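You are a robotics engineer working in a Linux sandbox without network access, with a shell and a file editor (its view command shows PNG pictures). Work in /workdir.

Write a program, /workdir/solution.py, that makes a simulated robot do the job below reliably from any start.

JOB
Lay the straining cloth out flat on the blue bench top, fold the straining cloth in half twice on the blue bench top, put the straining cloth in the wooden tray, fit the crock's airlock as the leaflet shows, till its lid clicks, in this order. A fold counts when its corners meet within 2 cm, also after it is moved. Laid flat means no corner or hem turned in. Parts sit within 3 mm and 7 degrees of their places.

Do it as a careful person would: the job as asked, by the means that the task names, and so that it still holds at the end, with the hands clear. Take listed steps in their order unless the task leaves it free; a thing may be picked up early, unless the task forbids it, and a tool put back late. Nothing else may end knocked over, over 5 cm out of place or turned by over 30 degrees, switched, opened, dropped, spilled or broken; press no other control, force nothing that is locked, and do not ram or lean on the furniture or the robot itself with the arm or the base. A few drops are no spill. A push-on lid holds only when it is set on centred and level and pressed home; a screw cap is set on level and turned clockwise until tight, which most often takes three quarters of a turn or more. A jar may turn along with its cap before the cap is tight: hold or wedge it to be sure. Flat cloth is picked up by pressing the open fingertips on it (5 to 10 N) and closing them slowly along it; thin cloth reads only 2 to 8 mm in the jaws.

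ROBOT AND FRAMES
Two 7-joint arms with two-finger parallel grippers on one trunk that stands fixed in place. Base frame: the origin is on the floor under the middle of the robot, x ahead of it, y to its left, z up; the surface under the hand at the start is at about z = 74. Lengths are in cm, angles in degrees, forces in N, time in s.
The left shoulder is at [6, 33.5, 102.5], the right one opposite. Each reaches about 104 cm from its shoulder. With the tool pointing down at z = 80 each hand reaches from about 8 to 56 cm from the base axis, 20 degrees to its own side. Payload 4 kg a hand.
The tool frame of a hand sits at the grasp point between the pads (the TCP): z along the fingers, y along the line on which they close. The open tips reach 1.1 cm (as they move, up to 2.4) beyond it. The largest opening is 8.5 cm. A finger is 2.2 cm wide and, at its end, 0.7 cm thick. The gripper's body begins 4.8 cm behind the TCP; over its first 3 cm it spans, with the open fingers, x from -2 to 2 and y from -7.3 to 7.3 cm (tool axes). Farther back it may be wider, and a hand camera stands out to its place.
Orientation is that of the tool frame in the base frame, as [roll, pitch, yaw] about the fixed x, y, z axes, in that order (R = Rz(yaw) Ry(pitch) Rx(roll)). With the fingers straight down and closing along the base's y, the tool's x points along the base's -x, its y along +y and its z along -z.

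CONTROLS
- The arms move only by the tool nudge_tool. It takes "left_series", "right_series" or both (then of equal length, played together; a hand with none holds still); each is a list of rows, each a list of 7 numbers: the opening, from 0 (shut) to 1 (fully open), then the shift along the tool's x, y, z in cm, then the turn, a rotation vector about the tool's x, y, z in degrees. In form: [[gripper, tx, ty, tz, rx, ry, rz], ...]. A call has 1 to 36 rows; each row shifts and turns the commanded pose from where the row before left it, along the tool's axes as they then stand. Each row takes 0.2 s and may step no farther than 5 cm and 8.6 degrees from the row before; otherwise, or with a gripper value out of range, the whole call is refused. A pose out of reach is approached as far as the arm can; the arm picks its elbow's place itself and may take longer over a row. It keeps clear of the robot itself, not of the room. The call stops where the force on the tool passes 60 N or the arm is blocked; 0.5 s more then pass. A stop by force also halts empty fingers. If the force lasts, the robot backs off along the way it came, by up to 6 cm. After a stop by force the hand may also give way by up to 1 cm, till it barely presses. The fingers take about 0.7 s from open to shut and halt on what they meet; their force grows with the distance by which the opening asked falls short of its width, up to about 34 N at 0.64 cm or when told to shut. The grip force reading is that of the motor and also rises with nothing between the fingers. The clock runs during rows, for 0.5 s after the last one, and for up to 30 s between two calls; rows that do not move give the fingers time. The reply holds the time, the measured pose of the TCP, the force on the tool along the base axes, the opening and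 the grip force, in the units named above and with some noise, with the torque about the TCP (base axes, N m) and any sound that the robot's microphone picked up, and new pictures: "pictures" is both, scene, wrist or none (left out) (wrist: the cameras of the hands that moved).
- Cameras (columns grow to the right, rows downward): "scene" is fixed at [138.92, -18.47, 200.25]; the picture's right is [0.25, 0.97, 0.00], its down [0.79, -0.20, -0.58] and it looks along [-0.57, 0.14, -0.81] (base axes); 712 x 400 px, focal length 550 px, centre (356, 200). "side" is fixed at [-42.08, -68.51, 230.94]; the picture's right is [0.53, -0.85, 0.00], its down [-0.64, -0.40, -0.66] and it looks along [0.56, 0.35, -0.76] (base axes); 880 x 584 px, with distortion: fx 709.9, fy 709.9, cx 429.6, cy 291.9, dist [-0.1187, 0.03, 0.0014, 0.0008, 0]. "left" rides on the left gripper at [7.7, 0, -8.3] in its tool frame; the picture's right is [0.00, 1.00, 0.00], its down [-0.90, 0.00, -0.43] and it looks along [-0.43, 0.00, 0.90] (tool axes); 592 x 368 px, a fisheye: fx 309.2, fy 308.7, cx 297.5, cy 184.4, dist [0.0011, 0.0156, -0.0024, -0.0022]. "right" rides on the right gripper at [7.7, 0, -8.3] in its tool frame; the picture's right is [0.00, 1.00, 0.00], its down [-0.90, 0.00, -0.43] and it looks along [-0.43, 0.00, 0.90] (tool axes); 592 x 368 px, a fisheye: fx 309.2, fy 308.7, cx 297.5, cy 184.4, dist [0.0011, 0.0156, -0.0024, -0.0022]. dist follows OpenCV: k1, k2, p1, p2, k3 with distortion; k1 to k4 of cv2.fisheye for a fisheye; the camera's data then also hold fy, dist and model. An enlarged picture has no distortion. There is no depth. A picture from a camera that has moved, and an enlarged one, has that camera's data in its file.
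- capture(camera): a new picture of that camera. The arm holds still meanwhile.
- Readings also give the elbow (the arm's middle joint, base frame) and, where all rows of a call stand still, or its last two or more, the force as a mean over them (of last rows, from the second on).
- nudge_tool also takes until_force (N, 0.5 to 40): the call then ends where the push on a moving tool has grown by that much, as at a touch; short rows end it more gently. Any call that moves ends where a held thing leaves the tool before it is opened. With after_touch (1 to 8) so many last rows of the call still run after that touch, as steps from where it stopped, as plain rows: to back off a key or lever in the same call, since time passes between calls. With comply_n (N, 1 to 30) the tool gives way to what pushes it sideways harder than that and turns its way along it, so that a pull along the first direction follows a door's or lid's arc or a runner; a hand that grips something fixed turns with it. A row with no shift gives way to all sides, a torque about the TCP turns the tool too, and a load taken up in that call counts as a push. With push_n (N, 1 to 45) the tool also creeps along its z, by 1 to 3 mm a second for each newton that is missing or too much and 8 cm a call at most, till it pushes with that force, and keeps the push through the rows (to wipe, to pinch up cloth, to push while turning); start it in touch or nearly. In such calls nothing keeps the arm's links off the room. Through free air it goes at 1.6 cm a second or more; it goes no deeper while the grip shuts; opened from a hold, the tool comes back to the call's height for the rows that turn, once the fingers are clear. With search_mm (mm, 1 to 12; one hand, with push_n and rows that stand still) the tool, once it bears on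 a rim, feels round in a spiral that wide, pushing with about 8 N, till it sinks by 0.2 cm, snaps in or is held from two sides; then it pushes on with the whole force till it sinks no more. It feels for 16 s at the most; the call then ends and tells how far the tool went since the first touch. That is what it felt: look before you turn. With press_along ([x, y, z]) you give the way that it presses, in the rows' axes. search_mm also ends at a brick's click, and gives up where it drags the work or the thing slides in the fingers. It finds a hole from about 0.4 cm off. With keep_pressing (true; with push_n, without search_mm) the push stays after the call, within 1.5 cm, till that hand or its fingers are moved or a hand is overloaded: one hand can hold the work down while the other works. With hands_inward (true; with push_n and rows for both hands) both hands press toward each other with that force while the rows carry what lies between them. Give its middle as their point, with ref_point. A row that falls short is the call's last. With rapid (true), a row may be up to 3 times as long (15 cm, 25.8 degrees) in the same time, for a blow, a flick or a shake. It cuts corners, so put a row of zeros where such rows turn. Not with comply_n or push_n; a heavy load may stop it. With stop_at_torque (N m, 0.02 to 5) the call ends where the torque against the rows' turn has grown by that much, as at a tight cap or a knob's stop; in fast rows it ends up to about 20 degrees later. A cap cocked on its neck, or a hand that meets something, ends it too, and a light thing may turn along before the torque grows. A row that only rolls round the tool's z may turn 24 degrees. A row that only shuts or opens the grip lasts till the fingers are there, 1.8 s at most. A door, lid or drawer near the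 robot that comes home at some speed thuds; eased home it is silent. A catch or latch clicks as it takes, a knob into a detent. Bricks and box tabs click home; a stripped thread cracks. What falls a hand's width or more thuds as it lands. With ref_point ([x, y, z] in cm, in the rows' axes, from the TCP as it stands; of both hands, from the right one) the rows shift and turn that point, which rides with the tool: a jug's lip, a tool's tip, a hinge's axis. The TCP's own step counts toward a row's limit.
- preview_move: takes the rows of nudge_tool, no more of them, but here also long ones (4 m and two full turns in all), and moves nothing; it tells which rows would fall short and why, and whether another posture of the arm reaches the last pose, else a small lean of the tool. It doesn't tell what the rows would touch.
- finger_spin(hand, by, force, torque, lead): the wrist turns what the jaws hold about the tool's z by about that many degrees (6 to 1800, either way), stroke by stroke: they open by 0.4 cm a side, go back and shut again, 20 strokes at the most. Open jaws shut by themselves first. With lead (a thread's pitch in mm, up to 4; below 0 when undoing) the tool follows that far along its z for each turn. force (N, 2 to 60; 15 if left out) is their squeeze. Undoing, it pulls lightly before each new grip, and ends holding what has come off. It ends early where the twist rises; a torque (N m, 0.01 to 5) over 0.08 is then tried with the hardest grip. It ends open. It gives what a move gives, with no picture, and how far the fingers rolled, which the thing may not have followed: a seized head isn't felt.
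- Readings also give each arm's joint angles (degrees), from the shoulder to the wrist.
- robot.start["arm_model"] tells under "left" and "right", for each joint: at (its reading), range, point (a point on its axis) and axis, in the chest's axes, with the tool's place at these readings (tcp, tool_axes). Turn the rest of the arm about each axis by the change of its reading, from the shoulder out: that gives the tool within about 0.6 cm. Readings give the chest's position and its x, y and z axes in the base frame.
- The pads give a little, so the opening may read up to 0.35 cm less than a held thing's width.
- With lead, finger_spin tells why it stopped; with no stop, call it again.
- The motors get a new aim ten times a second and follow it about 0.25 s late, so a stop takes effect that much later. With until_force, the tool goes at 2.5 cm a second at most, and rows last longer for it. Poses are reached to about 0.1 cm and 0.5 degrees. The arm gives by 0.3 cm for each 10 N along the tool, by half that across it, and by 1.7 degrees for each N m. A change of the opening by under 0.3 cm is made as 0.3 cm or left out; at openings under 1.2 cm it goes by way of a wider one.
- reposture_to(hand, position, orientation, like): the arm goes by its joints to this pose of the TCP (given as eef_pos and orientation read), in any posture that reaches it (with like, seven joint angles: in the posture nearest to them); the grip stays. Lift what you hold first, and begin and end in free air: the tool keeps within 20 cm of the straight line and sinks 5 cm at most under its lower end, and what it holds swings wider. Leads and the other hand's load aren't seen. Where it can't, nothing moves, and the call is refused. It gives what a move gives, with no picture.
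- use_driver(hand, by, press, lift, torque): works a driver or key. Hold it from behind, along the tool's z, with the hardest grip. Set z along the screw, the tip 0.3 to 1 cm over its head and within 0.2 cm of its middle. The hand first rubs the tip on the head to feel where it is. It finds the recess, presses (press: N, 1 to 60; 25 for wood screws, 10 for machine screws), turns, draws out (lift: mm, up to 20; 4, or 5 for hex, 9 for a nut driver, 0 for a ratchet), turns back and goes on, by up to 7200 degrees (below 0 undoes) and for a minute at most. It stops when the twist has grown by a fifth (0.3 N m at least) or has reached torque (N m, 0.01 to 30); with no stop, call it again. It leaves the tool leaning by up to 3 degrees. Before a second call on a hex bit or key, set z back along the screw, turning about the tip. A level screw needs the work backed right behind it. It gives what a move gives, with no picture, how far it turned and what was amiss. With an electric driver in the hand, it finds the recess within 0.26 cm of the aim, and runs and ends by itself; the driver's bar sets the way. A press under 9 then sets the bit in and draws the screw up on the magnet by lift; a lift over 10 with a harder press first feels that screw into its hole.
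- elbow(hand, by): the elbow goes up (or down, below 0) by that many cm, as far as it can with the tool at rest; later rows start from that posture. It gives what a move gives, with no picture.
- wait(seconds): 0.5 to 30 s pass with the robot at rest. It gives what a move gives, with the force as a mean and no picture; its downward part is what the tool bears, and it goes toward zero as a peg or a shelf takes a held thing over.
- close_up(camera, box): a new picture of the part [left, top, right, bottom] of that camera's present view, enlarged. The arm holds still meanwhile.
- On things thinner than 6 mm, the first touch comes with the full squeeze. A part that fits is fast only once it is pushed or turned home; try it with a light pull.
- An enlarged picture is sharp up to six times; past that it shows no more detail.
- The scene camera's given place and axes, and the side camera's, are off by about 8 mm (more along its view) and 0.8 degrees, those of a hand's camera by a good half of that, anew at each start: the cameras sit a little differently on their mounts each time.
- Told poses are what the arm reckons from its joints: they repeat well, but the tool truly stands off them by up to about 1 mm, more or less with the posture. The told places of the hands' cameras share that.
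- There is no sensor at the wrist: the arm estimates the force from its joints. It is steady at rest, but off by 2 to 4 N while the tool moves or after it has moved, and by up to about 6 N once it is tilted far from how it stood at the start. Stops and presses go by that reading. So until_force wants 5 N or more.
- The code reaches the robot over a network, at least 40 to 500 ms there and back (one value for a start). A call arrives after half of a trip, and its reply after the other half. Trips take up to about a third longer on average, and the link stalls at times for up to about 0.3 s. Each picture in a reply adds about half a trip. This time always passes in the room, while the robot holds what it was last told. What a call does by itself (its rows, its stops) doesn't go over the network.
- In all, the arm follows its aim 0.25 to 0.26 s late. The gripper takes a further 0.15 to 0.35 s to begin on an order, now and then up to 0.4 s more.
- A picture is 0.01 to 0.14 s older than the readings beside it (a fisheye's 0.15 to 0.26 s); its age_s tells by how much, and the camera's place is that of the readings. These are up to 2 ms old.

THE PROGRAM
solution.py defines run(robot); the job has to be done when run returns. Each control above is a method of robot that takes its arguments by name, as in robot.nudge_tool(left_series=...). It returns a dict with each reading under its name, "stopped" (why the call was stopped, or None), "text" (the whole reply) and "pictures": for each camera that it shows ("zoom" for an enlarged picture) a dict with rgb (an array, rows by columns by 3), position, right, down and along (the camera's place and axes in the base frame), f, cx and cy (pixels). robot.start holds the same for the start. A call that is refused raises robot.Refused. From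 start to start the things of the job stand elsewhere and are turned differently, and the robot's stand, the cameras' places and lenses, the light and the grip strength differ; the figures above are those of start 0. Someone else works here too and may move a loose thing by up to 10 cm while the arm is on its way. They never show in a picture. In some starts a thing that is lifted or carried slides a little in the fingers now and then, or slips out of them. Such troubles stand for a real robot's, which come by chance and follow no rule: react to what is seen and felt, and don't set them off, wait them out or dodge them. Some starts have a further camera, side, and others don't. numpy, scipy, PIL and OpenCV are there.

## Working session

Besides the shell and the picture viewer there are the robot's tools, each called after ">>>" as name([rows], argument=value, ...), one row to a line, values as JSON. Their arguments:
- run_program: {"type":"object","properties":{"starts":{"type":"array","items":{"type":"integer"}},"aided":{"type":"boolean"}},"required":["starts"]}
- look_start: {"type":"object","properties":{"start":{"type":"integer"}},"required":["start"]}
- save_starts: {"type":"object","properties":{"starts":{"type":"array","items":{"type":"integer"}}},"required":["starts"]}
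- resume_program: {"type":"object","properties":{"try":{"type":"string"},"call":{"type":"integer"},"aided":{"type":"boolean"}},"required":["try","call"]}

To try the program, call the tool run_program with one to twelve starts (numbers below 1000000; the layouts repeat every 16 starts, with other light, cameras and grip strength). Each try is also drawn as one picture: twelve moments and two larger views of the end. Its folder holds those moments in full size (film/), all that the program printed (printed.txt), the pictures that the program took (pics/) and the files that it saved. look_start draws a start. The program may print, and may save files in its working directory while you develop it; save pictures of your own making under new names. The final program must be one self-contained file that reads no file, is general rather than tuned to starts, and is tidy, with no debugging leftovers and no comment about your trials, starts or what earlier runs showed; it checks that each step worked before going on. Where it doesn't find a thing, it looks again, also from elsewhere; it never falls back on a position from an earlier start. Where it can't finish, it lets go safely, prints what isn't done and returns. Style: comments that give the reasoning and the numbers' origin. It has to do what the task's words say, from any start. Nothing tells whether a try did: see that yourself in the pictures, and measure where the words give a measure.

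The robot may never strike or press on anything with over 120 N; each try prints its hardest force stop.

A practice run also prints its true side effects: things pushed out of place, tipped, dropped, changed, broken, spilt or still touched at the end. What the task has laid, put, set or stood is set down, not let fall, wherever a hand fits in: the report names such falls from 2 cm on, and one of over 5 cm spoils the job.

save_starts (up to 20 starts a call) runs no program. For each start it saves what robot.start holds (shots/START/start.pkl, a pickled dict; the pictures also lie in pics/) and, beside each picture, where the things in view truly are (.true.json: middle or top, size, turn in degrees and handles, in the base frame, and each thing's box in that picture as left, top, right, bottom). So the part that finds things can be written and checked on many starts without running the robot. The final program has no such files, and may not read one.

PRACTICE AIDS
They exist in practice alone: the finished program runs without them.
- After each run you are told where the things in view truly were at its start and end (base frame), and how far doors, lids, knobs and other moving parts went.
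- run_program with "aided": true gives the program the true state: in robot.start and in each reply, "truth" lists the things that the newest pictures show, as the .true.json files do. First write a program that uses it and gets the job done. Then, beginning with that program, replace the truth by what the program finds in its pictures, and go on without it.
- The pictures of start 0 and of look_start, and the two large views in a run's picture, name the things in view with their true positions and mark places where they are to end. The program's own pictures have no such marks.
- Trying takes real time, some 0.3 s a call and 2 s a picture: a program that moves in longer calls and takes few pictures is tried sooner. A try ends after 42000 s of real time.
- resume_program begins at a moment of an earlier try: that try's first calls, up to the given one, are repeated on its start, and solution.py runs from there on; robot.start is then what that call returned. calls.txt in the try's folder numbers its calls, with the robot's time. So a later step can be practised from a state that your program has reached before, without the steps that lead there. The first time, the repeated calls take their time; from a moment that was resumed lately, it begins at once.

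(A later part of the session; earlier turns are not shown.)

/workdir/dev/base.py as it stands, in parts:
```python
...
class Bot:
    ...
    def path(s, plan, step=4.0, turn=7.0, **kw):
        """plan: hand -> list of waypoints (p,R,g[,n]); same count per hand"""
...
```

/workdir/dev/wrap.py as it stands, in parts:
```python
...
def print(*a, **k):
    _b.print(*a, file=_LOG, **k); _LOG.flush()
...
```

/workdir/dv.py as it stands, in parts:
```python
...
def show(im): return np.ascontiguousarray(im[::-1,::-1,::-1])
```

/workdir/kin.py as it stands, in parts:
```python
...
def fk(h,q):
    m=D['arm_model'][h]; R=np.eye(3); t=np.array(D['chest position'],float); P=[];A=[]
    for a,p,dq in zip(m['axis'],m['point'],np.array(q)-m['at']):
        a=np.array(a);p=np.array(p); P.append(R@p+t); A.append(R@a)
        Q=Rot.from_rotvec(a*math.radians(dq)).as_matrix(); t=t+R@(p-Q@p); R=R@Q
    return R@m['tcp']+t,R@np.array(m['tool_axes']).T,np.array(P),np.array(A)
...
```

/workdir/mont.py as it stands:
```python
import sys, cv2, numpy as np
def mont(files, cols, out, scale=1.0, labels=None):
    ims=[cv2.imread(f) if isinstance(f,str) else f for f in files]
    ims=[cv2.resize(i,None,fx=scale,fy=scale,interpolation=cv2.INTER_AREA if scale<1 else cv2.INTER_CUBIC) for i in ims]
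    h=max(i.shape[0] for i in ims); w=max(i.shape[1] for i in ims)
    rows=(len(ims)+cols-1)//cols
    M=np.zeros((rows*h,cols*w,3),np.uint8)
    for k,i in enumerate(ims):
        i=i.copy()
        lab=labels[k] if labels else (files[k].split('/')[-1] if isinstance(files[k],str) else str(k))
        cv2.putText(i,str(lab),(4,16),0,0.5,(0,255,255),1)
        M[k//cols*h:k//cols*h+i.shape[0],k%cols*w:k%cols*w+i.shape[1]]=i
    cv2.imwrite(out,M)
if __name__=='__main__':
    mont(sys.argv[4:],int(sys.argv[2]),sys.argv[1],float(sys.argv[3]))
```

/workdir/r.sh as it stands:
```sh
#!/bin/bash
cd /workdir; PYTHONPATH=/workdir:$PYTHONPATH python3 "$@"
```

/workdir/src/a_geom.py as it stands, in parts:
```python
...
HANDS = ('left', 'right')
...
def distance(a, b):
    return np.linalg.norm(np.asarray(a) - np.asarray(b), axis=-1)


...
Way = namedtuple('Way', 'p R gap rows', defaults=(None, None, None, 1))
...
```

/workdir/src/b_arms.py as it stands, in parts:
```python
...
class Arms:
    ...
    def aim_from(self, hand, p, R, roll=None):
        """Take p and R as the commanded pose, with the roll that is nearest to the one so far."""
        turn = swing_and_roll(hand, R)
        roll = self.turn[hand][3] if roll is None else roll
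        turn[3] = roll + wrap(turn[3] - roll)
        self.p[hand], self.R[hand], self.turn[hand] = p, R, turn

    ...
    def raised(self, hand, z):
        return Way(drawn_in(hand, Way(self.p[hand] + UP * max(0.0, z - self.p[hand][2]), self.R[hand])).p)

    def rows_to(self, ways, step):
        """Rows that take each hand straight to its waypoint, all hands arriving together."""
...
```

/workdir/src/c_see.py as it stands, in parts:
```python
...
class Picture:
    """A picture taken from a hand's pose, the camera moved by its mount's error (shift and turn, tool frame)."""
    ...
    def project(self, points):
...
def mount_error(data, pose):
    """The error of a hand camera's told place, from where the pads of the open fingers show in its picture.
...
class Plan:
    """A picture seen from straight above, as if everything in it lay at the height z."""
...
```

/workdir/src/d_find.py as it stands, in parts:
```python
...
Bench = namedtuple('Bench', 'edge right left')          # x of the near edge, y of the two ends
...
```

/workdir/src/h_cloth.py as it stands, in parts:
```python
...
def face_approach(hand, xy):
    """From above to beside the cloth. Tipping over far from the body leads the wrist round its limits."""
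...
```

```bash
cd /workdir; cat >> dv.py <<'E'
def rec(run,s,n): return pickle.load(open('/workdir/runs/%s_start%d/rec%03d.pkl'%(run,s,n),'rb'))
def recs(run,s,key=''):
    out=[pickle.load(open(f,'rb')) for f in sorted(glob.glob('/workdir/runs/%s_start%d/rec*.pkl'%(run,s)))]
    return [r for r in out if key in r['where']]
def pose_in(r,h):
    p,o,g=r['pose'][h]; return Way(np.array(p),Rot.from_euler('xyz',o,degrees=True).as_matrix(),g)
def errs(run,s):
    f='/tmp/err_%s_%d.pkl'%(run,s)
    if not os.path.exists(f):
        R=recs(run,s,'whole<survey'); E={}
        for h in HANDS:
            ds=[r for r in R if h in r['pictures']]
            E[h]=mount_error(dict(ds[-1]['pictures'][h],rgb=np.mean([d['pictures'][h]['rgb'] for d in ds],0)),pose_in(ds[-1],h))
        pickle.dump(E,open(f,'wb'))
    return pickle.load(open(f,'rb'))
def pic_of(run,s,r,h=None):
    k=next(iter(r['pictures'])); h=h or (k if k in HANDS else min(HANDS,key=lambda h:distance(r['pose'][h][0],r['pictures'][k]['position'])))
    return Picture(r['pictures'][k],pose_in(r,h),errs(run,s)[h])
LAY=pickle.load(open('/tmp/layouts.pkl','rb'))
def bench_of(s):
    tb=LAY[s%16]['blue bench top_top']['top']; return Bench(tb[0]-34.8,tb[1]-62.8,tb[1]+62.8)
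E
cat > t1.py <<'E'
from dv import *
ims=[];labs=[]
for s,k in ((0,1),(0,2),(0,3),(14,1),(8,-3),(4,1)):
    r=recs('015',s,'see_tray')[k]; ims.append(r['pictures']['right']['rgb'][...,::-1]); labs.append('%d #%d'%(s,r['n']))
mont(ims,2,'v/a.png',0.72,labs)
E
./r.sh t1.py; f() { awk "/#$2 /,/#$3 /" runs/015_start$1/log.txt | cut -c1-520 | sed 's/ | [lr] p/ |/g; s/<[a-z_]*<[a-z_]* / /; s/| head pan.*//'; echo; }; f 11 55 72; f 2 9 20; f 1 19 24; f 4 40 50
```

```text
  #55 close_up enlarged<see_cloth<lay_flat
SEEN open 0.71 angle 11.0 size [34.4 38.5] gaps [ 0.2  0.1 13.5  7. ] sides [ 0.8  0.1  0.  -0.7] spill 1.2 corners [[48.4, -15.2], [55.2, -53.9], [88.9, -46.9], [81.6, -9.1]] 
     TRUE [[63.3, -46.6, 74.9], [55.1, -54.1, 74.1], [48.2, -15.4, 74.1], [69.8, -11.0, 74.3]] top 76.6 open 0.68
  #56 t138.3 slide |[55.4, -18.0, 79.2] F[0, 1, 0] g0.00/28 J[39, 64, -11, 48, 4, 61, -50] |[60.8, -48.7, 79.5] F[-2, 0, -1] g0.00/30 J[-2, 57, 38, 73, 137, -70, -127]
  #57 t139.6 slide |[55.4, -18.0, 77.0] F[-1, 2, 0] g0.00/29 J[39, 66, -11, 49, 4, 58, -50] |[60.8, -48.7, 77.3] F[-3, 0, 1] g0.00/30 J[-2, 59, 38, 74, 136, -68, -126]
  #58 t145.3 slide |[36.2, -17.4, 76.6] F[0, 2, 4] g0.00/28 J[49, 51, -12, 85, 5, 36, -54] |[35.5, -48.3, 76.5] F[2, 2, 6] g0.00/30 J[-8, 41, 39, 125, 126, -42, -96]
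  #59 t146.3 slide |[36.0, -17.3, 81.4] F[-1, 2, -1] g0.00/28 J[49, 46, -12, 84, 4, 42, -54] |[35.4, -48.3, 81.4] F[0, -1, -1] g0.00/30 J[-3, 35, 46, 123, 134, -48, -104]
  #60 capture peek<slide<slide_to_edge
PEEK slid TRUE [[40.5, -47.0, 74.8], [30.9, -53.1, 74.1], [30.7, -13.9, 72.3], [52.0, -13.0, 74.3]] top 76.6 open 0.69
  #61 t150.3 take_corners |[58.0, -0.4, 101.0] F[0, 1, 0] g6.47/0 J[8, 38, -21, 69, -16, 63, -17] |[55.9, -63.8, 100.9] F[-2, 0, -1] g6.47/0 J[-39, 59, 16, 23, 144, -117, -141] | right hand out of reach, approached as far as the arm can: row 11 (row 11: joint 6 at its end (1 is at the shoulder); short by 2.5 cm and 2.0 degrees)
  #62 t151.2 take_corners |[58.0, -0.4, 101.0] F[0, 1, 0] g6.47/0 J[8, 38, -21, 69, -16, 63, -17] |[55.9, -63.8, 100.9] F[-2, 1, -1] g6.47/0 J[-39, 59, 16, 23, 144, -117, -141]
  #63 t154.8 take_corners |[33.0, -9.3, 78.5] F[1, 2, 3] g6.47/0 J[-15, 101, -68, 135, -5, -45, 20] |[32.4, -56.6, 78.4] F[-4, 1, 2] g6.47/0 J[-60, 68, 12, 80, 145, -96, -95] | stopped in row 14 (left hand): the force on the tool passed its limit at 83 N (the readings are from after the stop); the commanded pose is now the measured one
Laying the cloth flat: a move was stopped: stopped in row 14 (left hand): the force on the tool passed its limit at 83 N (t
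  #64 t156.5 lay_down |[33.0, -5.2, 81.4] F[1, 2, 1] g3.44/0 J[-22, 97, -69, 140, -7, -43, 20] |[32.5, -60.6, 81.2] F[-1, 2, -3] g3.44/0 J[-62, 68, 13, 71, 145, -105, -99]
  #65 t158.1 rest |[32.2, -5.5, 96.7] F[0, 2, 1] g5.51/0 J[-24, 69, -88, 141, -31, -32, 10] |[32.8, -60.7, 96.5] F[0, 2, -1] g6.51/0 J[-61, 53, 13, 72, 145, -117, -107] | the left upper arm leant on something, up to 38 N | stopped in row 5 (left hand): the arm was blocked; the commanded pose is now the measured one
  #66 t165.0 straighten |[49.0, 31.0, 102.0] F[0, 1, 0] g8.47/0 J[1, 18, -2, 90, 0, 72, -3] | the left upper arm leant on something, up to 15 N
  #67 t176.5 straighten |[49.1, -31.1, 102.1] F[0, -1, -1] g8.51/0 J[1, 18, -2, 89, 1, 73, -3]
  #68 t177.4 rest |[49.1, 31.0, 101.9] F[0, 2, 0] g8.47/0 J[1, 18, -2, 90, 1, 72, -3] |[49.0, -30.9, 102.0] F[-1, -2, -1] g8.51/0 J[1, 18, -2, 89, 1, 72, -3]
  #69 t180.8 see_cloth |[49.0, 31.0, 101.9] F[-1, 1, -1] g8.47/0 J[1, 18, -2, 90, 1, 72, -3] |[51.2, -45.2, 115.1] F[-3, 1, 0] g8.51/0 J[-38, 31, -18, 53, -16, 107, 109]
  #70 close_up enlarged<see_cloth<lay_flat
  #71 t184.7 see_tray |[49.0, 31.0, 101.9] F[0, 2, -1] g8.47/0 J[1, 18, -2, 90, 1, 72, -3] |[70.5, -61.8, 111.2] F[0, 2, 0] g8.51/0 J[-28, 41, 4, 40, -16, 77, 31]
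  #72 capture whole<see_tray<move_tray

  #9 t15.7 see_tray |[49.1, 31.1, 102.0] F[0, 0, -1] g8.53/0 J[-15, 20, -24, 89, 8, 73, -10] |[48.3, -43.9, 111.2] F[0, 1, -1] g8.53/0 J[-12, 0, 9, 100, -11, 56, 25]
  #10 capture whole<see_tray<move_tray
  #11 t19.6 move_tray |[48.5, -35.9, 81.5] F[0, 0, 0] g3.44/0 J[-58, 46, -54, 133, -57, -15, 108]
  #12 t21.6 move_tray |[48.5, -35.9, 78.2] F[0, 1, 1] g3.44/0 J[-58, 55, -56, 134, -50, -23, 104]
  #13 t23.7 move_tray |[48.5, -35.9, 78.2] F[0, 3, 2] g0.40/40 J[-58, 55, -56, 134, -50, -23, 104]
  #14 t28.8 move_tray |[85.0, -42.3, 78.2] F[0, 0, -1] g0.40/39 J[-27, 72, -48, 60, -115, -38, 152]
  #15 t31.3 move_tray |[85.0, -42.3, 84.1] F[1, 2, 1] g3.00/0 J[-28, 68, -52, 59, -117, -43, 156]
  #16 t34.0 see_tray |[49.1, 31.0, 102.0] F[-1, 1, -1] g8.53/0 J[-15, 20, -24, 89, 8, 73, -10] |[74.2, -52.8, 111.2] F[2, 1, 0] g8.53/0 J[-39, 56, -86, 40, -114, -87, 176]
  #17 capture whole<see_tray<move_tray
  #18 t36.6 see_cloth |[49.1, 31.0, 102.0] F[-1, 1, -1] g8.53/0 J[-15, 20, -24, 89, 8, 73, -10] |[73.1, -51.4, 111.2] F[0, 0, -1] g8.53/0 J[-36, 66, -120, 41, -82, -103, 175] | right hand out of reach, approached as far as the arm can: row 2 (row 2: joint 7 at its end (1 is at the shoulder); short by 1.1 cm and 3.0 degrees)
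  #19 t37.5 see_cloth |[73.1, -51.4, 111.3] F[0, 0, -1] g8.53/0 J[-36, 66, -120, 41, -82, -103, 175]
  #20 t38.4 see_cloth |[73.0, -51.2, 111.3] F[0, 1, -2] g8.53/0 J[-36, 66, -118, 42, -84, -102, 175] | right hand out of reach, approached as far as the arm can: row 1 (row 1: joint 7 at its end (1 is at the shoulder); short by 2.6 cm and 7.0 degrees)

  #19 close_up enlarged<see_cloth<lay_flat
SEEN open 0.31 None 
     TRUE [[45.9, 2.5, 74.1], [41.3, -6.2, 75.3], [51.2, -14.3, 74.3], [64.1, 1.9, 74.1]] top 81.2 open 0.31
  #20 t40.6 pinch |[59.4, 11.0, 99.6] F[0, 0, 1] g5.04/0 J[175, -59, 94, 67, 71, 102, -116] |[52.0, -12.5, 101.7] F[-1, -3, 1] g5.00/0 J[-5, 23, -38, 91, 15, 57, -6] | left hand out of reach, approached as far as the arm can: row 9 (row 9: joint 1 at its end (1 is at the shoulder); short by 2.5 cm and 6.0 degrees) 
  #21 t41.5 pinch |[59.4, 11.0, 99.6] F[0, 0, 1] g5.04/0 J[175, -59, 94, 67, 71, 102, -116] |[52.0, -12.5, 101.7] F[-1, -3, 1] g5.00/0 J[-5, 23, -38, 90, 15, 57, -6] 
  #22 t42.3 pinch |[59.5, 11.0, 99.4] F[0, -2, 1] g5.04/0 J[176, -59, 94, 67, 71, 102, -117] |[52.2, -12.3, 99.2] F[0, 0, 2] g5.00/0 J[-2, 24, -36, 93, 17, 53, -10] | left hand out of reach, approached as far as the arm can: row 1 (row 1: joint 1 at its end (1 is at the shoulder); short by 2.4 cm and 3.0 degrees) 
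  #23 t43.1 pinch |[59.7, 11.0, 99.3] F[0, -2, 1] g5.04/0 J[176, -59, 95, 66, 70, 101, -117] |[52.3, -11.8, 96.9] F[-2, 0, 0] g5.00/0 J[0, 26, -34, 95, 18, 50, -14] | left hand out of reach, approached as far as the arm can: row 1 (row 1: joint 1 at its end (1 is at the shoulder); short by 2.4 cm and 3.0 degrees) 
Laying the cloth flat: the left hand did not get where it should
  #24 t45.1 lay_down |[59.6, 15.0, 102.3] F[0, -1, -1] g3.44/0 J[170, -56, 93, 68, 68, 102, -113] |[52.3, -16.0, 100.0] F[-1, 3, 1] g3.40/0 J[-8, 22, -36, 95, 14, 54, -6] 

  #40 t101.9 take_corners |[34.0, 0.0, 74.4] F[-3, -2, -1] g6.53/0 J[-38, 106, -57, 133, 3, -22, 25]
  #41 t106.2 take_corners |[35.1, -2.9, 75.0] F[0, -4, -2] g0.16/36 J[-32, 105, -60, 131, 2, -25, 23] |[35.2, -36.8, 75.0] F[0, 0, 1] g0.19/36 J[-41, 69, 14, 108, 128, -81, -84]
  #42 capture peek<take_corners<face_pass
PEEK faced TRUE [[35.5, -2.7, 75.0], [35.5, -35.5, 74.5], [67.1, -37.5, 74.1], [73.4, -4.2, 74.1]] top 75.7 open 0.92
  #43 t109.8 face_pass |[39.1, -1.0, 97.9] F[0, -5, -1] g0.16/37 J[-29, 47, -59, 118, -53, 31, -52] |[38.9, -34.7, 96.4] F[0, 1, 0] g0.19/36 J[-8, 50, 52, 102, 129, -117, -175] | right hand out of reach, approached as far as the arm can: row 12 (row 12: joint 6, 7 at its end (1 is at the shoulder); short by 1.7 cm and 6.0 degrees)
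  #44 t110.7 face_pass |[38.9, -34.7, 96.4] F[0, 1, 0] g0.19/36 J[-8, 50, 52, 102, 129, -117, -175]
  #45 t111.6 face_pass |[38.9, -34.7, 96.4] F[0, 1, 0] g0.19/36 J[-8, 50, 52, 102, 129, -117, -175] | right hand out of reach, approached as far as the arm can: row 1 (row 1: joint 6, 7 at its end (1 is at the shoulder); short by 1.8 cm and 6.0 degrees)
  #46 t112.5 face_pass |[38.7, -34.7, 96.5] F[1, 1, 0] g0.19/37 J[-7, 50, 52, 103, 129, -117, -175] | right hand out of reach, approached as far as the arm can: row 1 (row 1: joint 6, 7 at its end (1 is at the shoulder); short by 1.8 cm and 6.0 degrees)
Laying the cloth flat: the right hand did not get where it should
  #47 t115.9 lay_down |[38.6, -5.3, 122.4] F[0, -3, 0] g0.16/36 J[27, 29, -46, 42, 17, 106, -61] |[39.0, -30.5, 122.5] F[0, 0, -1] g0.19/36 J[42, 4, 53, 72, 166, -108, -173]
  #48 t121.2 lay_down |[68.6, -5.1, 79.4] F[-1, 0, 0] g0.16/36 J[16, 70, -37, 44, 29, 62, -39] |[69.1, -30.3, 79.3] F[0, 0, -1] g0.19/36 J[15, 62, 42, 62, 131, -73, -152]
  #49 t124.0 let_go |[68.6, -3.4, 85.4] F[2, -1, -1] g3.36/0 J[14, 65, -40, 44, 28, 67, -39] |[69.1, -32.0, 85.2] F[0, -1, 0] g3.39/0 J[13, 58, 42, 58, 134, -79, -154]
  #50 t127.7 rest |[48.8, 31.2, 101.8] F[0, -2, 0] g8.51/0 J[-31, 25, -49, 89, 19, 75, -20] |[49.0, -31.1, 101.9] F[0, 0, -1] g8.51/0 J[48, 30, 72, 91, 151, -81, -153]
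```

View /workdir/v/a.png

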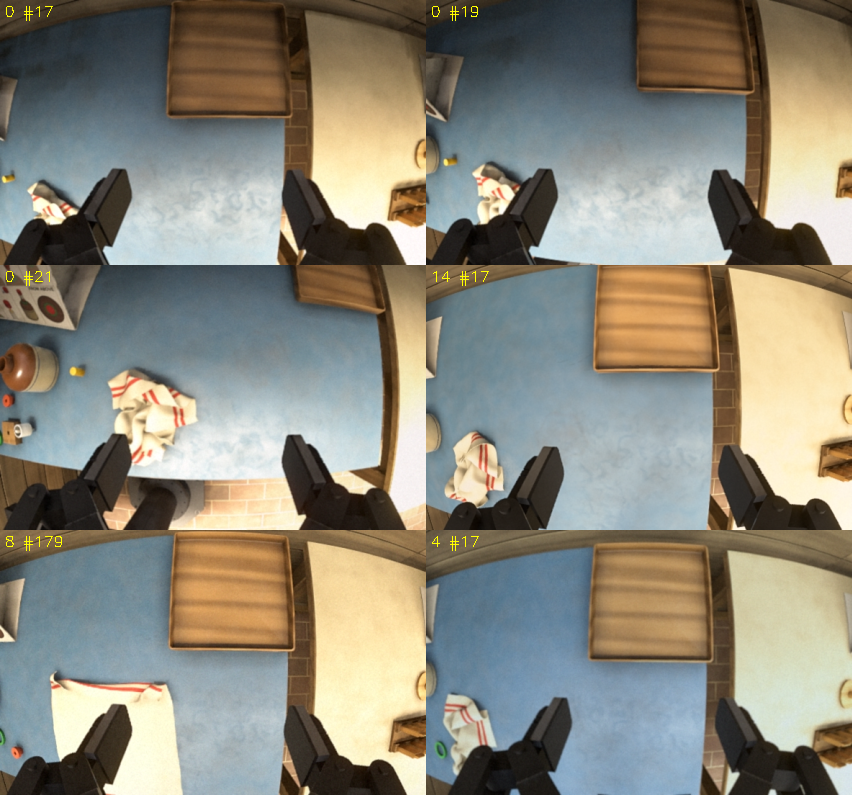

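```bash
cd /workdir; cat kin.py; ls runs/015_start11/film runs/015_start11/pics | head -70 | tr '\n' ' '; python3 - <<'E'
import kin,numpy as np,pickle
np.set_printoptions(precision=1,suppress=True)
for q in ([-15,101,-68,135,-5,-45,20],[-24,69,-88,141,-31,-32,10],[-16,87,-25,141,-125,54,149],[-18,114,-70,126,-7,-35,32],[-43,80,-34,124,-73,29,99]):
    print(q); print(kin.fk('left',np.array(q,float))[2], kin.fk('left',np.array(q,float))[0])
E
```

```text
import pickle,numpy as np,math
from scipy.spatial.transform import Rotation as Rot
D=pickle.load(open('/workdir/shots/0/start.pkl','rb'))
def fk(h,q):
    m=D['arm_model'][h]; R=np.eye(3); t=np.array(D['chest position'],float); P=[];A=[]
    for a,p,dq in zip(m['axis'],m['point'],np.array(q)-m['at']):
        a=np.array(a);p=np.array(p); P.append(R@p+t); A.append(R@a)
        Q=Rot.from_rotvec(a*math.radians(dq)).as_matrix(); t=t+R@(p-Q@p); R=R@Q
    return R@m['tcp']+t,R@np.array(m['tool_axes']).T,np.array(P),np.array(A)
def ik(h,q,p,R,n=25):
    q=np.array(q,float)
    for i in range(n):
        p0,R0,P,A=fk(h,q); e=np.r_[p-p0,20*Rot.from_matrix(R@R0.T).as_rotvec()]
        J=np.r_[np.cross(A,p0-P).T,20*A.T]; Ji=J.T@np.linalg.inv(J@J.T+0.5*np.eye(6))
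        g=np.r_[np.cross(A[:3],P[3]-P[:3])[:,2],0,0,0,0]*0.004
        dq=Ji@e+(np.eye(7)-Ji@J)@g; q=q+np.degrees(dq)*min(1,0.3/np.abs(dq).max())
    return q,np.linalg.norm(e)
def side(h,alpha,theta,roll):
    """fingers point alpha from +x toward the other hand, theta below level; roll 0: camera far side, 90: on top, 180: near side"""
    s=1 if h=='right' else -1; a=math.radians(alpha*s); t=math.radians(theta)
    z=np.array([math.cos(a)*math.cos(t),math.sin(a)*math.cos(t),-math.sin(t)]); far=s*np.array([math.sin(a),-math.cos(a),0]); top=np.array([math.cos(a)*math.sin(t),math.sin(a)*math.sin(t),math.cos(t)])
    x=far*math.cos(math.radians(roll))+top*math.sin(math.radians(roll)); return np.c_[x,np.cross(z,x),z]
if __name__=='__main__':
    np.set_printoptions(precision=0,suppress=True,linewidth=200)
    import json
    c=json.load(open('start0/pics/000_side.json'))
    import cv2
    def ray(u,v,z):
        n=cv2.undistortPoints(np.array([[[u,v]]],float),np.array([[709.9,0,429.6],[0,709.9,291.9],[0,0,1]]),np.array([-0.1187,0.03,0.0014,0.0008,0]))[0,0]
        d=np.array(c['right'])*n[0]+np.array(c['down'])*n[1]+np.array(c['along']); o=np.array(c['position']); return o+d*(z-o[2])/d[2]
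    for uv in ((268,515),(128,428),(487,541),(190,392),(410,555)): print(uv,ray(*uv,74))
    for h in ('left','right'):
      sg=1 if h=='left' else -1
      for edge in (33,43):
        for y0 in (-10,-20):
          for al,th in ((70,15),(70,30),(55,30)):
            for r0,r1 in ((180,0),(0,-180)):
                q=[0,20,0,90,0,70,0]; q,e=ik(h,q,np.array([45,sg*25,100.]),side(h,90,90,0),60)
                p=np.array([edge-2,y0+sg*9,75.])
                for k in np.linspace(0,1,8): q,e=ik(h,q,np.array([45,sg*25,100.])*(1-k)+p*k,side(h,90+(al-90)*k,90+(th-90)*k,r0*k),8)
                q1,e1=ik(h,q,p,side(h,al,th,r0),30); P=fk(h,q1)[2]; q=q1
                for k in np.linspace(0,1,10): q,e=ik(h,q,p+[25*k,0,15*math.sin(math.pi*k)],side(h,al+(90-al)*k,th+(50-th)*k,r0+(r1-r0)*k),8)
                print(h[0],edge,y0,al,th,r0,q1,'wrist',P[5],'elbow',P[3],'->',q)
runs/015_start11/film: 00_0s.png 01_20s.png 02_50s.png 03_66s.png 04_87s.png 05_104s.png 06_138s.png 07_165s.png 08_200s.png 09_248s.png 10_311s.png 11_366s.png  runs/015_start11/pics: 000_left.json 000_left.png 000_right.json 000_right.png 000_scene.json 000_scene.png 000_side.json 000_side.png 002_left.json 002_left.png 003_right.json 003_right.png 006_left.json 006_left.png 007_right.json 007_right.png 010_zoom.json 010_zoom.png 012_right.json 012_right.png 022_right.json 022_right.png 024_zoom.json 024_zoom.png 035_side.json 035_side.png 043_zoom.json 043_zoom.png 050_side.json 050_side.png 056_zoom.json 056_zoom.png 068_side.json 068_side.png 074_zoom.json 074_zoom.png 081_side.json 081_side.png 094_zoom.json 094_zoom.png 096_right.json 096_right.png 105_right.json 105_right.png 111_left.json 111_left.png 113_left.json 113_left.png 115_zoom.json 115_zoom.png 122_zoom.json 122_zoom.png 123_zoom.json 123_zoom.png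 129_zoom.json [-15, 101, -68, 135, -5, -45, 20]
[[  6.   33.   89.6]
 [  5.9  33.5 102.5]
 [ 25.6  39.5  98.5]
 [ 45.8  44.6  95. ]
 [ 34.5  27.2  93. ]
 [ 28.7  18.4  91.7]
 [ 31.2   3.5  84.6]] [33.4 -9.2 78.6]
[-24, 69, -88, 141, -31, -32, 10]
[[  6.   33.   89.6]
 [  5.8  33.5 102.5]
 [ 23.5  42.1 110. ]
 [ 41.2  49.9 118.2]
 [ 32.7  31.8 112.5]
 [ 28.4  22.6 109.4]
 [ 30.8   7.5 102.4]] [32.7 -5.2 96.5]
[-16, 87, -25, 141, -125, 54, 149]
[[  6.   33.   89.6]
 [  5.8  33.5 102.5]
 [ 25.9  39.9 103.6]
 [ 46.2  45.2 104.9]
 [ 32.9  35.   92.5]
 [ 26.1  30.1  86. ]
 [ 28.   14.8  79.5]] [29.6  1.8 73.9]
[-18, 114, -70, 126, -7, -35, 32]
[[  6.   33.   89.6]
 [  5.8  33.5 102.5]
 [ 23.9  40.1  93.9]
 [ 42.5  45.9  85.9]
 [ 34.8  26.5  86.2]
 [ 30.8  16.7  86. ]
 [ 32.6   1.2  80. ]] [ 34.1 -12.   74.8]
[-43, 80, -34, 124, -73, 29, 99]
[[  6.   33.   89.6]
 [  5.6  33.4 102.5]
 [ 20.3  48.  106.1]
 [ 35.8  61.7 110.1]
 [ 36.1  48.1  94.4]
 [ 36.2  41.4  86.2]
 [ 38.   26.   79.8]] [39.5 12.9 74.5]
```

View /workdir/runs/015_start11/film.png

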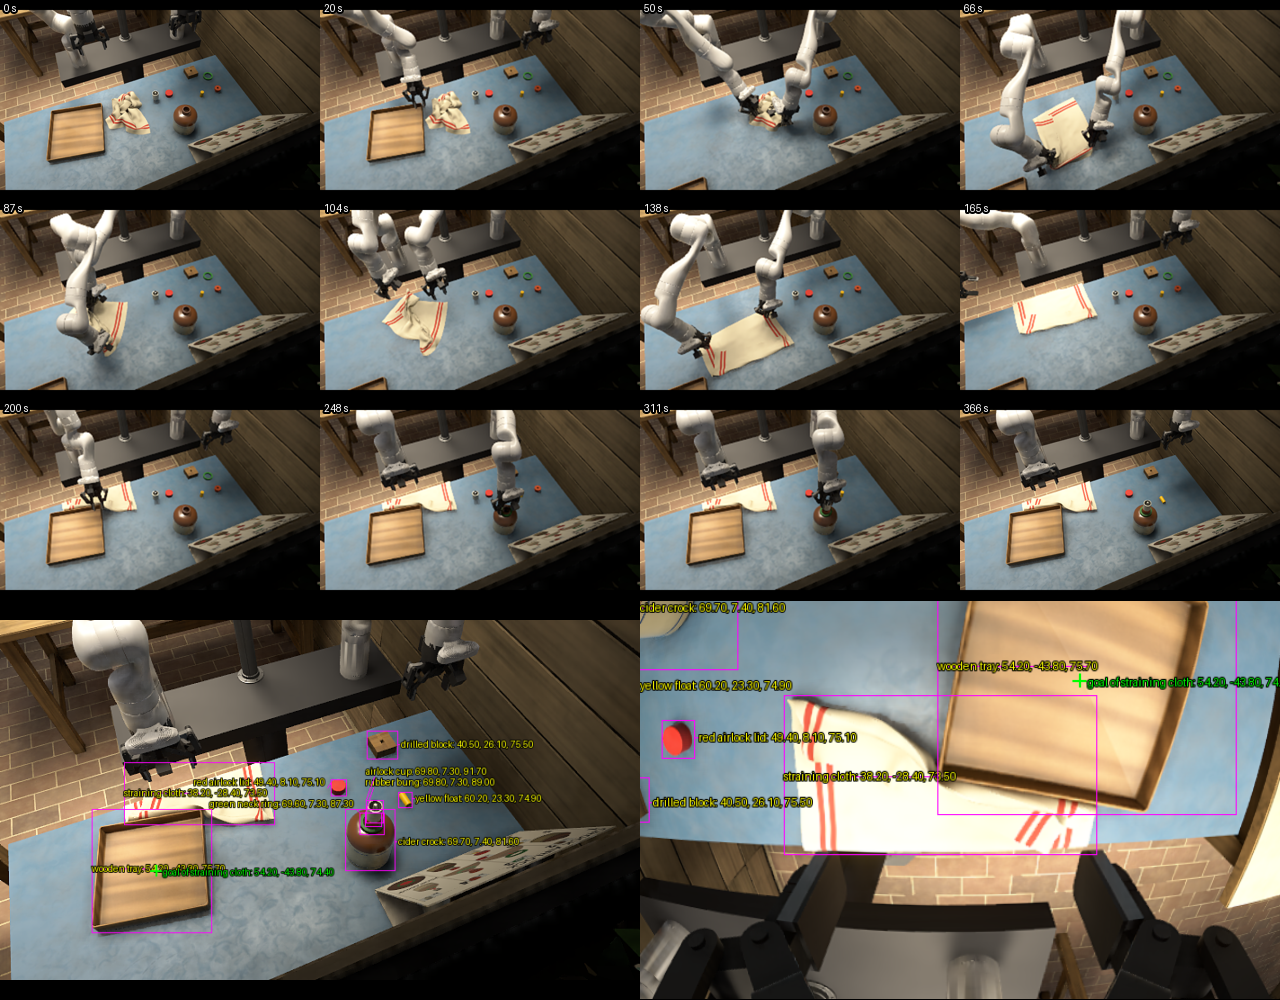

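```bash
cd /workdir; head -c 900 runs/015_start7/calls.txt; cat > t2.py <<'E'
from dv import *
import kin
np.set_printoptions(precision=0,suppress=True,linewidth=200)
def ik(h,q,p,R,W,lam,wr,bias,n=12):
    q=np.array(q,float)
    for i in range(n):
        p0,R0,P,A=kin.fk(h,q); e=np.r_[p-p0,wr*Rot.from_matrix(R@R0.T).as_rotvec()]
        if np.linalg.norm(e)<0.02: break
        J=np.r_[np.cross(A,p0-P).T,wr*A.T]; Ji=(W[:,None]*J.T)@np.linalg.inv(J@(W[:,None]*J.T)+lam*np.eye(6))
        dq=Ji@e+(np.eye(7)-Ji@J)@(bias(q,P,A)); q=q+np.degrees(dq)*min(1,0.3/np.abs(dq).max())
    return q
class A0(Arms):
    def __init__(s,h,q):
        p,R=kin.fk(h,q)[:2]; s.p={};s.R={};s.turn={};s.opening={h:0}; s.aim_from(h,p,R,roll=0)
def poses(h,q,ways):
    a=A0(h,q); out=[]
    for w in ways(a):
        p,R=a.p[h],a.R[h]
        for r in a.rows_to({h:w},4.5)[h]:
            p,R=p+R@r[1:4],R@Rot.from_rotvec(r[4:],degrees=True).as_matrix(); out.append((p,R))
    return out
cases=[('left',[23,37,-8,104,-6,34,-26],(42.1-1.45,10.3-2.5+.9),[-43,80,-34,124,-73,29,99]),('right',[11,33,0,112,-18,34,6],(40.65,-22.7),[-42,70,-6,114,-58,61,90]),
('left',[41,37,-12,106,1,30,-49],(30.75,-2.7),[-16,87,-25,141,-125,54,149]),('right',[-20,26,-15,130,-7,26,11],(30.75,-34.7),[-71,70,-14,110,-26,61,77]),
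('left',[45,51,-16,74,8,48,-58],(35.7,-16),[-18,114,-70,126,-7,-35,32]),('right',[-8,33,26,117,-34,43,57],(35.7,-47.5),[-66,74,-6,82,-28,86,73])]
for h,q0,xy,q1 in cases:
    print(h,'true',np.array(q1))
    P=poses(h,np.array(q0,float),lambda a:[a.raised(h,98)]+face_approach(h,np.array(xy)))
    for name,W,bias in (('plain',np.ones(7),lambda q,P,A:np.zeros(7)),('up',np.ones(7),lambda q,P,A:np.r_[np.cross(A[:3],P[3]-P[:3])[:,2],0,0,0,0]*0.001),('mid',np.ones(7),lambda q,P,A:-np.radians(q)*0.01)):
        q=np.array(q0,float)
        for p,R in P: q=ik(h,q,p,R,W,0.5,20,bias)
        print('    ',name,q)
E
./r.sh t2.py
```

```text
1 7.8 s nudge_tool
2 8.1 s capture
3 8.6 s capture
4 12.5 s nudge_tool
5 12.8 s capture
6 13.3 s capture
7 18.5 s nudge_tool
8 18.8 s close_up
9 22.1 s nudge_tool
10 22.4 s capture
11 25.4 s nudge_tool
12 27.7 s nudge_tool
13 29.5 s nudge_tool
14 34.7 s nudge_tool
15 37.7 s nudge_tool
16 40.5 s nudge_tool
17 40.8 s capture
18 44.9 s nudge_tool
19 45.2 s close_up
20 49.6 s nudge_tool
21 51.2 s nudge_tool
22 53.2 s nudge_tool
23 56.9 s nudge_tool
24 58.0 s nudge_tool
25 60.4 s nudge_tool
26 64.0 s nudge_tool
27 68.0 s nudge_tool
28 68.3 s capture
29 71.7 s nudge_tool
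30 76.8 s nudge_tool
31 79.0 s nudge_tool
32 83.1 s nudge_tool
33 83.4 s close_up
34 89.7 s nudge_tool
35 91.2 s nudge_tool
36 92.4 s nudge_tool
37 96.0 s nudge_tool
38 97.1 s nudge_tool
39 99.5 s nudge_tool
40 103.9 s nudge_tool
41 106.3 s nudge_tool
42 106.7 s capture
43 110.8 s nudge_tool
44 116.0 s nudge_tool
45 118.3 s nuleft true [-43  80 -34 124 -73  29  99]
     plain [-42.  78. -30. 124. -74.  34. 100.]
     up [-38.  76. -25. 124. -77.  40. 102.]
     mid [-45.  80. -34. 124. -70.  29.  97.]
right true [-42  70  -6 114 -58  61  90]
     plain [-42.  69.  -5. 113. -57.  62.  89.]
     up [-42.  69.  -4. 113. -57.  63.  90.]
     mid [-48.  71. -13. 113. -51.  57.  84.]
left true [ -16   87  -25  141 -125   54  149]
     plain [ -21.   89.  -28.  141. -125.   50.  152.]
     up [ -17.   86.  -23.  142. -122.   55.  148.]
     mid [ -18.   87.  -25.  141. -123.   53.  149.]
right true [-71  70 -14 110 -26  61  77]
     plain [-71.  71. -14. 108. -25.  64.  77.]
     up [-68.  70. -10. 108. -29.  65.  80.]
     mid [-71.  71. -15. 108. -24.  63.  76.]
left true [-18 114 -70 126  -7 -35  32]
     plain [-20. 115. -70. 127. -10. -35.  36.]
     up [-21. 117. -72. 127. -13. -36.  40.]
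     mid [-20. 115. -70. 127. -10. -35.  36.]
right true [-66  74  -6  82 -28  86  73]
     plain [-52.  75.  19.  81. -44.  99.  87.]
     up [-54.  74.  15.  81. -41.  97.  85.]
     mid [-62.  74.   2.  80. -33.  91.  77.]
```

```bash
cd /workdir; g() { grep -n -B$3 -A$4 "$2" runs/015_start$1/log.txt | cut -c1-380 | sed 's/ | [lr] p/ |/g; s/| head pan[^|]*//; s/^[0-9]*[-:]//' | head -$5; echo; }; g 7 'arm was blocked; the commanded pose is now the measured' 12 14 40;  g 11 'held thing left' 12 6 24; grep -h 'heard\|leant\|out of reach\|stopped' runs/015_start*/log.txt | grep -v 'insert\|pinch_pass<' | sed 's/ | [lr] p\[[^|]*//g; s/| head pan[^|]*//' | cut -c1-170 | awk '{$1="";$2="";print}' | sed 's/[0-9.]\+/N/g' | sort | uniq -c | sort -rn | head -30
```

```text
ROUND guess [70.31 38.78 90.4 ] got [70.32 38.78 90.4 ] axis [0. 0. 1.] 0.75 None [('rubber bung', [70.5, 38.8, 89.0], [87.6, 90.4], 0)]
  #172 t392.4 insert<fit |[69.1, 38.8, 96.7] F[0, 3, 3] g3.32/28 J[-55, 68, -82, 122, 146, 59, -96]
  #173 t395.9 insert<fit |[69.3, 38.8, 94.0] F[3, 0, 2] g3.32/28 J[-54, 72, -80, 122, 151, 60, -97] | stopped in row 13 (left hand): the force on the tool changed by as much as was asked; the commanded pose now lies on the row's line, as far along as the tool got
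sunk cup 2.02 [ 0.18  0.02 -0.02]
  #174 t398.8 push<seat_home<fit |[69.3, 38.8, 93.5] F[-2, 1, 28] g3.32/29 J[-54, 74, -79, 123, 155, 62, -98]
  #175 t399.8 push<seat_home<fit |[69.2, 38.8, 93.5] F[8, 0, 23] g3.32/28 J[-54, 75, -79, 123, 156, 62, -98]
  #176 t402.4 seat_home<fit |[66.9, 38.8, 94.8] F[2, 4, 2] g4.72/0 J[-56, 71, -82, 126, 150, 62, -98]
  #177 t404.3 seat_home<fit |[57.0, 38.8, 97.3] F[1, 2, 2] g5.44/0 J[-63, 72, -87, 145, 154, 76, -102] | left hand out of reach, approached as far as the arm can: row 5 (row 5: joint 4 at its end (1 is at the shoulder); short by 0.4 cm and 0.0 degrees) | the left upper arm leant on something, up to 23 N
  #178 t405.3 seat_home<fit |[57.1, 38.8, 97.2] F[1, 2, 2] g5.44/0 J[-63, 72, -87, 145, 154, 76, -102] | the left upper arm leant on something, up to 24 N
  #179 t406.4 seat_home<fit |[57.2, 38.6, 98.1] F[1, 0, 1] g5.44/0 J[-63, 71, -89, 144, 152, 75, -103] | the left upper arm leant on something, up to 44 N | hardest press of base, trunk or arm so far: 41 N
  #180 close_up enlarged<locate<seat_home
ROUND guess [70.32 38.78 94.6 ] got [70.27 38.83 94.6 ] axis [0. 0. 1.] 0.67 ('free', array([70.39, 38.83, 94.51]), 0.68) [('airlock cup', [70.5, 38.8, 91.7], [88.2, 95.2], 0)]
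  #181 t408.9 reach_standing<pick<fit |[57.2, 38.7, 98.7] F[0, 4, 2] g3.52/0 J[-64, 66, -86, 144, 154, 71, -108] | the left upper arm leant on something, up to 41 N | hardest press of base, trunk or arm so far: 41 N | stopped in row 2 (left hand): the arm was blocked; the commanded pose is now the measured one
Fitting the airlock: a move was stopped: stopped in row 2 (left hand): the arm was blocked; the commanded pose is now the
  #182 t410.8 put_back<fit |[57.2, 38.7, 103.7] F[0, 2, 2] g3.52/0 J[-69, 58, -94, 141, 143, 63, -106] | hardest press of base, trunk or arm so far: 41 N
  #183 t413.8 see_things<fit |[56.8, 23.8, 111.2] F[2, 0, 2] g8.48/0 J[-37, 38, -94, 87, 59, 80, -55] | hardest press of base, trunk or arm so far: 41 N
  #184 capture whole<see_things<fit
  #185 t416.6 see_things<fit |[62.7, 45.8, 111.2] F[0, 1, 1] g8.48/0 J[-56, 50, -98, 74, 63, 83, -26] | hardest press of base, trunk or arm so far: 41 N
  #186 capture whole<see_things<fit
crock 0.49 lid 0.88 block 0.82 float 0.86   #187 t420.6 reach_standing<pick<fit |[56.9, 21.8, 88.3] F[1, 1, 1] g3.48/0 J[-26, 58, -77, 95, 67, 72, -64] | hardest press of base, trunk or arm so far: 41 N
  #188 close_up enlarged<locate<reach_standing
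ROUND guess [57.11 21.86 78.  ] got [56.98 21.61 78.  ] axis [0. 0. 1.] 0.79 None [('yellow float', [57.1, 21.6, 76.0], [74.0, 78.0], 0)]
  #189 t422.5 pick<fit |[56.7, 21.6, 81.4] F[0, 1, 1] g3.48/0 J[-24, 63, -72, 99, 74, 66, -69] | hardest press of base, trunk or arm so far: 41 N
  #190 t424.4 pick<fit |[56.7, 21.6, 79.3] F[1, 1, 2] g3.48/0 J[-23, 64, -70, 100, 76, 64, -71] | hardest press of base, trunk or arm so far: 41 N
  #191 t426.4 pick<fit |[56.7, 21.6, 79.3] F[1, 1, 2] g1.96/23 J[-23, 64, -70, 100, 76, 64, -71] | hardest press of base, trunk or arm so far: 41 N
  #192 t430.0 fit |[65.1, 38.9, 104.4] F[0, 1, 1] g1.96/23 J[-36, 54, -85, 61, 61, 94, -27] | hardest press of base, trunk or arm so far: 41 N
  #193 t431.2 sight<insert<fit |[65.1, 38.8, 103.0] F[0, 2, 2] g1.96/23 J[-36, 55, -85, 63, 61, 92, -28] | hardest press of base, trunk or arm so far: 41 N

  #142 t317.2 seat_home<fit |[68.6, 7.2, 96.8] F[-1, 1, 0] g4.66/0 J[25, 49, 2, 47, 3, 76, -25]
  #143 t319.2 seat_home<fit |[63.8, 7.0, 97.6] F[-1, 0, -1] g5.37/0 J[27, 41, 2, 60, 4, 70, -27]
  #144 t320.1 seat_home<fit |[63.8, 7.0, 97.6] F[-1, 0, -1] g5.37/0 J[27, 41, 2, 60, 4, 70, -27]
  #145 t321.1 seat_home<fit |[64.2, 7.1, 98.9] F[-1, 1, -1] g5.37/0 J[26, 41, 1, 58, 3, 72, -26]
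  #146 close_up enlarged<locate<seat_home
ROUND guess [69.56  7.15 94.6 ] got [69.69  7.29 94.6 ] axis [0. 0. 1.] 0.87 ('free', array([69.69,  7.3 , 94.49]), 0.88) [('airlock cup', [69.8, 7.3, 91.7], [88.2, 95.2], 0)]
  #147 t324.1 reach_standing<pick<fit |[56.5, 24.1, 88.3] F[-1, 0, 1] g3.44/0 J[13, 29, 2, 104, 3, 33, -13]
  #148 close_up enlarged<locate<reach_standing
ROUND guess [56.78 24.13 78.  ] got [56.99 24.21 78.  ] axis [0. 0. 1.] 0.78 None [('yellow float', [57.2, 24.3, 76.0], [74.0, 78.0], 0)]
  #149 t325.7 pick<fit |[56.7, 24.1, 81.4] F[-1, 1, 0] g3.44/0 J[13, 36, 2, 107, 3, 22, -14]
  #150 t327.4 pick<fit |[56.7, 24.1, 79.2] F[0, 0, 0] g3.44/0 J[13, 39, 2, 108, 3, 19, -14]
  #151 t329.6 pick<fit |[56.7, 24.1, 79.2] F[-1, -1, 1] g1.92/28 J[13, 39, 2, 108, 3, 19, -14]
  #152 t330.9 fit |[56.8, 24.1, 87.9] F[-1, 2, 0] g1.04/0 J[13, 29, 2, 104, 3, 32, -13] | stopped in row 3 (left hand): the held thing left the tool; the commanded pose is now the measured one
Fitting the airlock: a move was stopped: stopped in row 3 (left hand): the held thing left the tool; the commanded pose i
  #153 t332.9 put_back<fit |[56.8, 24.1, 93.0] F[0, 2, -1] g3.48/0 J[13, 25, 2, 100, 3, 41, -13]
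  #154 t335.6 see_things<fit |[46.8, 4.1, 111.3] F[-1, 1, 0] g8.47/0 J[43, 12, -4, 86, 21, 65, -53]
  #155 capture whole<see_things<fit
  #156 t337.9 see_things<fit |[52.8, 26.1, 111.2] F[-1, 1, 0] g8.47/0 J[18, 4, 8, 96, 5, 55, -12]
  #157 capture whole<see_things<fit
crock 0.47 lid 0.87 block 0.79 float 0.69   #158 t341.1 reach_standing<pick<fit |[59.1, 22.7, 88.4] F[0, 2, 0] g3.48/0 J[17, 31, 6, 98, 0, 35, -12]

      8   push<seat_home<fit| heard: snap
      2   see_cloth<lay_flat<put_cloth_away| right hand out of reach, approached as far as the arm can: row N (row N: joint N at its end (N is at the shoulder); short b
      2   face_pass<open_further<lay_flat| right hand out of reach, approached as far as the arm can: row N (row N: joint N, N at its end (N is at the shoulder); short
      1   take_corners<face_pass<open_further| r p[N, -N, N] F[-N, N, N] gN/N J[-N, N, N, N, N, -N, -N] | stopped in row N (left hand): the force
      1   take_corners<face_pass<open_further| r p[N, -N, N] F[-N, N, -N] gN/N J[-N, N, N, N, N, -N, -N] | right hand out of reach, approached a
      1   straighten<rest<lay_down| the left upper arm leant on something, up to N N
      1   see_cloth<lay_flat<put_cloth_away| r p[N, -N, N] F[N, N, -N] gN/N J[-N, N, -N, N, -N, -N, N] | right hand out of reach, approached as f
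      1   see_cloth<lay_flat<put_cloth_away| r p[N, -N, N] F[N, -N, N] gN/N J[N, N, N, N, -N, N, N] | left hand out of reach, approached as far as t
      1   see_cloth<lay_flat<put_cloth_away| r p[N, -N, N] F[-N, -N, N] gN/N J[N, N, N, N, N, -N, -N] | left hand out of reach, approached as far
      1   seat_home<fit| the left upper arm leant on something, up to N N | hardest press of base, trunk or arm so far: N N
      1   seat_home<fit| the left upper arm leant on something, up to N N
      1   seat_home<fit| left hand out of reach, approached as far as the arm can: row N (row N: joint N at its end (N is at the shoulder); short by N cm and N de
      1   rest<lay_down<lay_flat| r p[N, -N, N] F[N, N, -N] gN/N J[-N, N, N, N, N, -N, -N] | the left upper arm leant on something, up to N N |
      1   reach_standing<pick<fit| the left upper arm leant on something, up to N N | hardest press of base, trunk or arm so far: N N | stopped in row N (left hand)
      1   push<seat_home<fit| heard: snap | hardest press of base, trunk or arm so far: N N
      1   lay_down<put_cloth_away<put_cloth_away| r p[N, -N, N] F[N, N, -N] gN/N J[-N, N, -N, N, -N, -N, N] | right hand out of reach, approached
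      1   lay_down<lay_flat<put_cloth_away| r p[N, -N, N] F[N, N, N] gN/N J[-N, N, -N, N, N, N, N] | right hand out of reach, approached as far as
      1   fit| stopped in row N (left hand): the held thing left the tool; the commanded pose is now the measured one
      1   face_pass<open_further<lay_flat| r p[N, -N, N] F[N, N, N] gN/N J[-N, N, N, N, N, -N, -N] | right hand out of reach, approached as far
      1   cloth flat: a move was stopped: stopped in row N (left hand): the force on the tool passed its limit at N N (t
      1   airlock: a move was stopped: stopped in row N (left hand): the held thing left the tool; the commanded pose i
      1   airlock: a move was stopped: stopped in row N (left hand): the arm was blocked; the commanded pose is now the
```

```bash
cd /workdir; cat > t1.py <<'E'
from dv import *
ims=[];labs=[]
for s,n in ((4,76),(4,80),(4,110),(4,113)):
    r=rec('015',s,n); k=next(iter(r['pictures'])); d=r['pictures'][k]; P=Picture(d,Way(np.zeros(3),np.eye(3))); c=np.array(r['truth']['straining cloth']['centre']); u,v=P.project(c).astype(int)
    im=d['rgb'][max(0,v-75):v+75,u-100:u+100,::-1]; ims.append(cv2.resize(im,None,fx=2,fy=2,interpolation=cv2.INTER_CUBIC)); labs.append('%d #%d %s'%(s,n,k))
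r=rec('015',4,119); P=Plan(pic_of('015',4,r),(64,-18.5),np.array([15,20]),74.2,20); ims.append(show(P.rgb)[:300,:400]); ims.append(show(P.rgb)[:300,400:]); labs+=['fold L','fold R']
mont(ims,3,'v/a.png',1,labs)
r=rec('015',10,64); P=Plan(pic_of('015',10,r),(58,-17),27); 
for xy in ((42,-17),(50,-17),(70,-17),(42,-40),(40,5),(38,-17),(34,-30),(34,-5)): 
    c=((np.array(xy)-P.origin)*10).astype(int); print(xy,P.rgb[c[0],c[1]],P.warm[c[0],c[1]].round(2),P.red[c[0],c[1]].round(2),P.light[c[0],c[1]].round(2))
E
./r.sh t1.py
```

```text
(42, -17) [255 252 237] 0.07 0.03 0.47
(50, -17) [254 254 235] 0.06 -0.0 0.47
(70, -17) [255 244 200] 0.22 0.04 0.47
(42, -40) [185 202 214] -0.17 -0.09 0.3
(40, 5) [155 174 186] -0.2 -0.12 0.16
(38, -17) [255 255 242] 0.03 -0.01 0.47
(34, -30) [183 142 105] 0.52 0.24 0.14
(34, -5) [121  93  66] 0.56 0.25 -0.26
```

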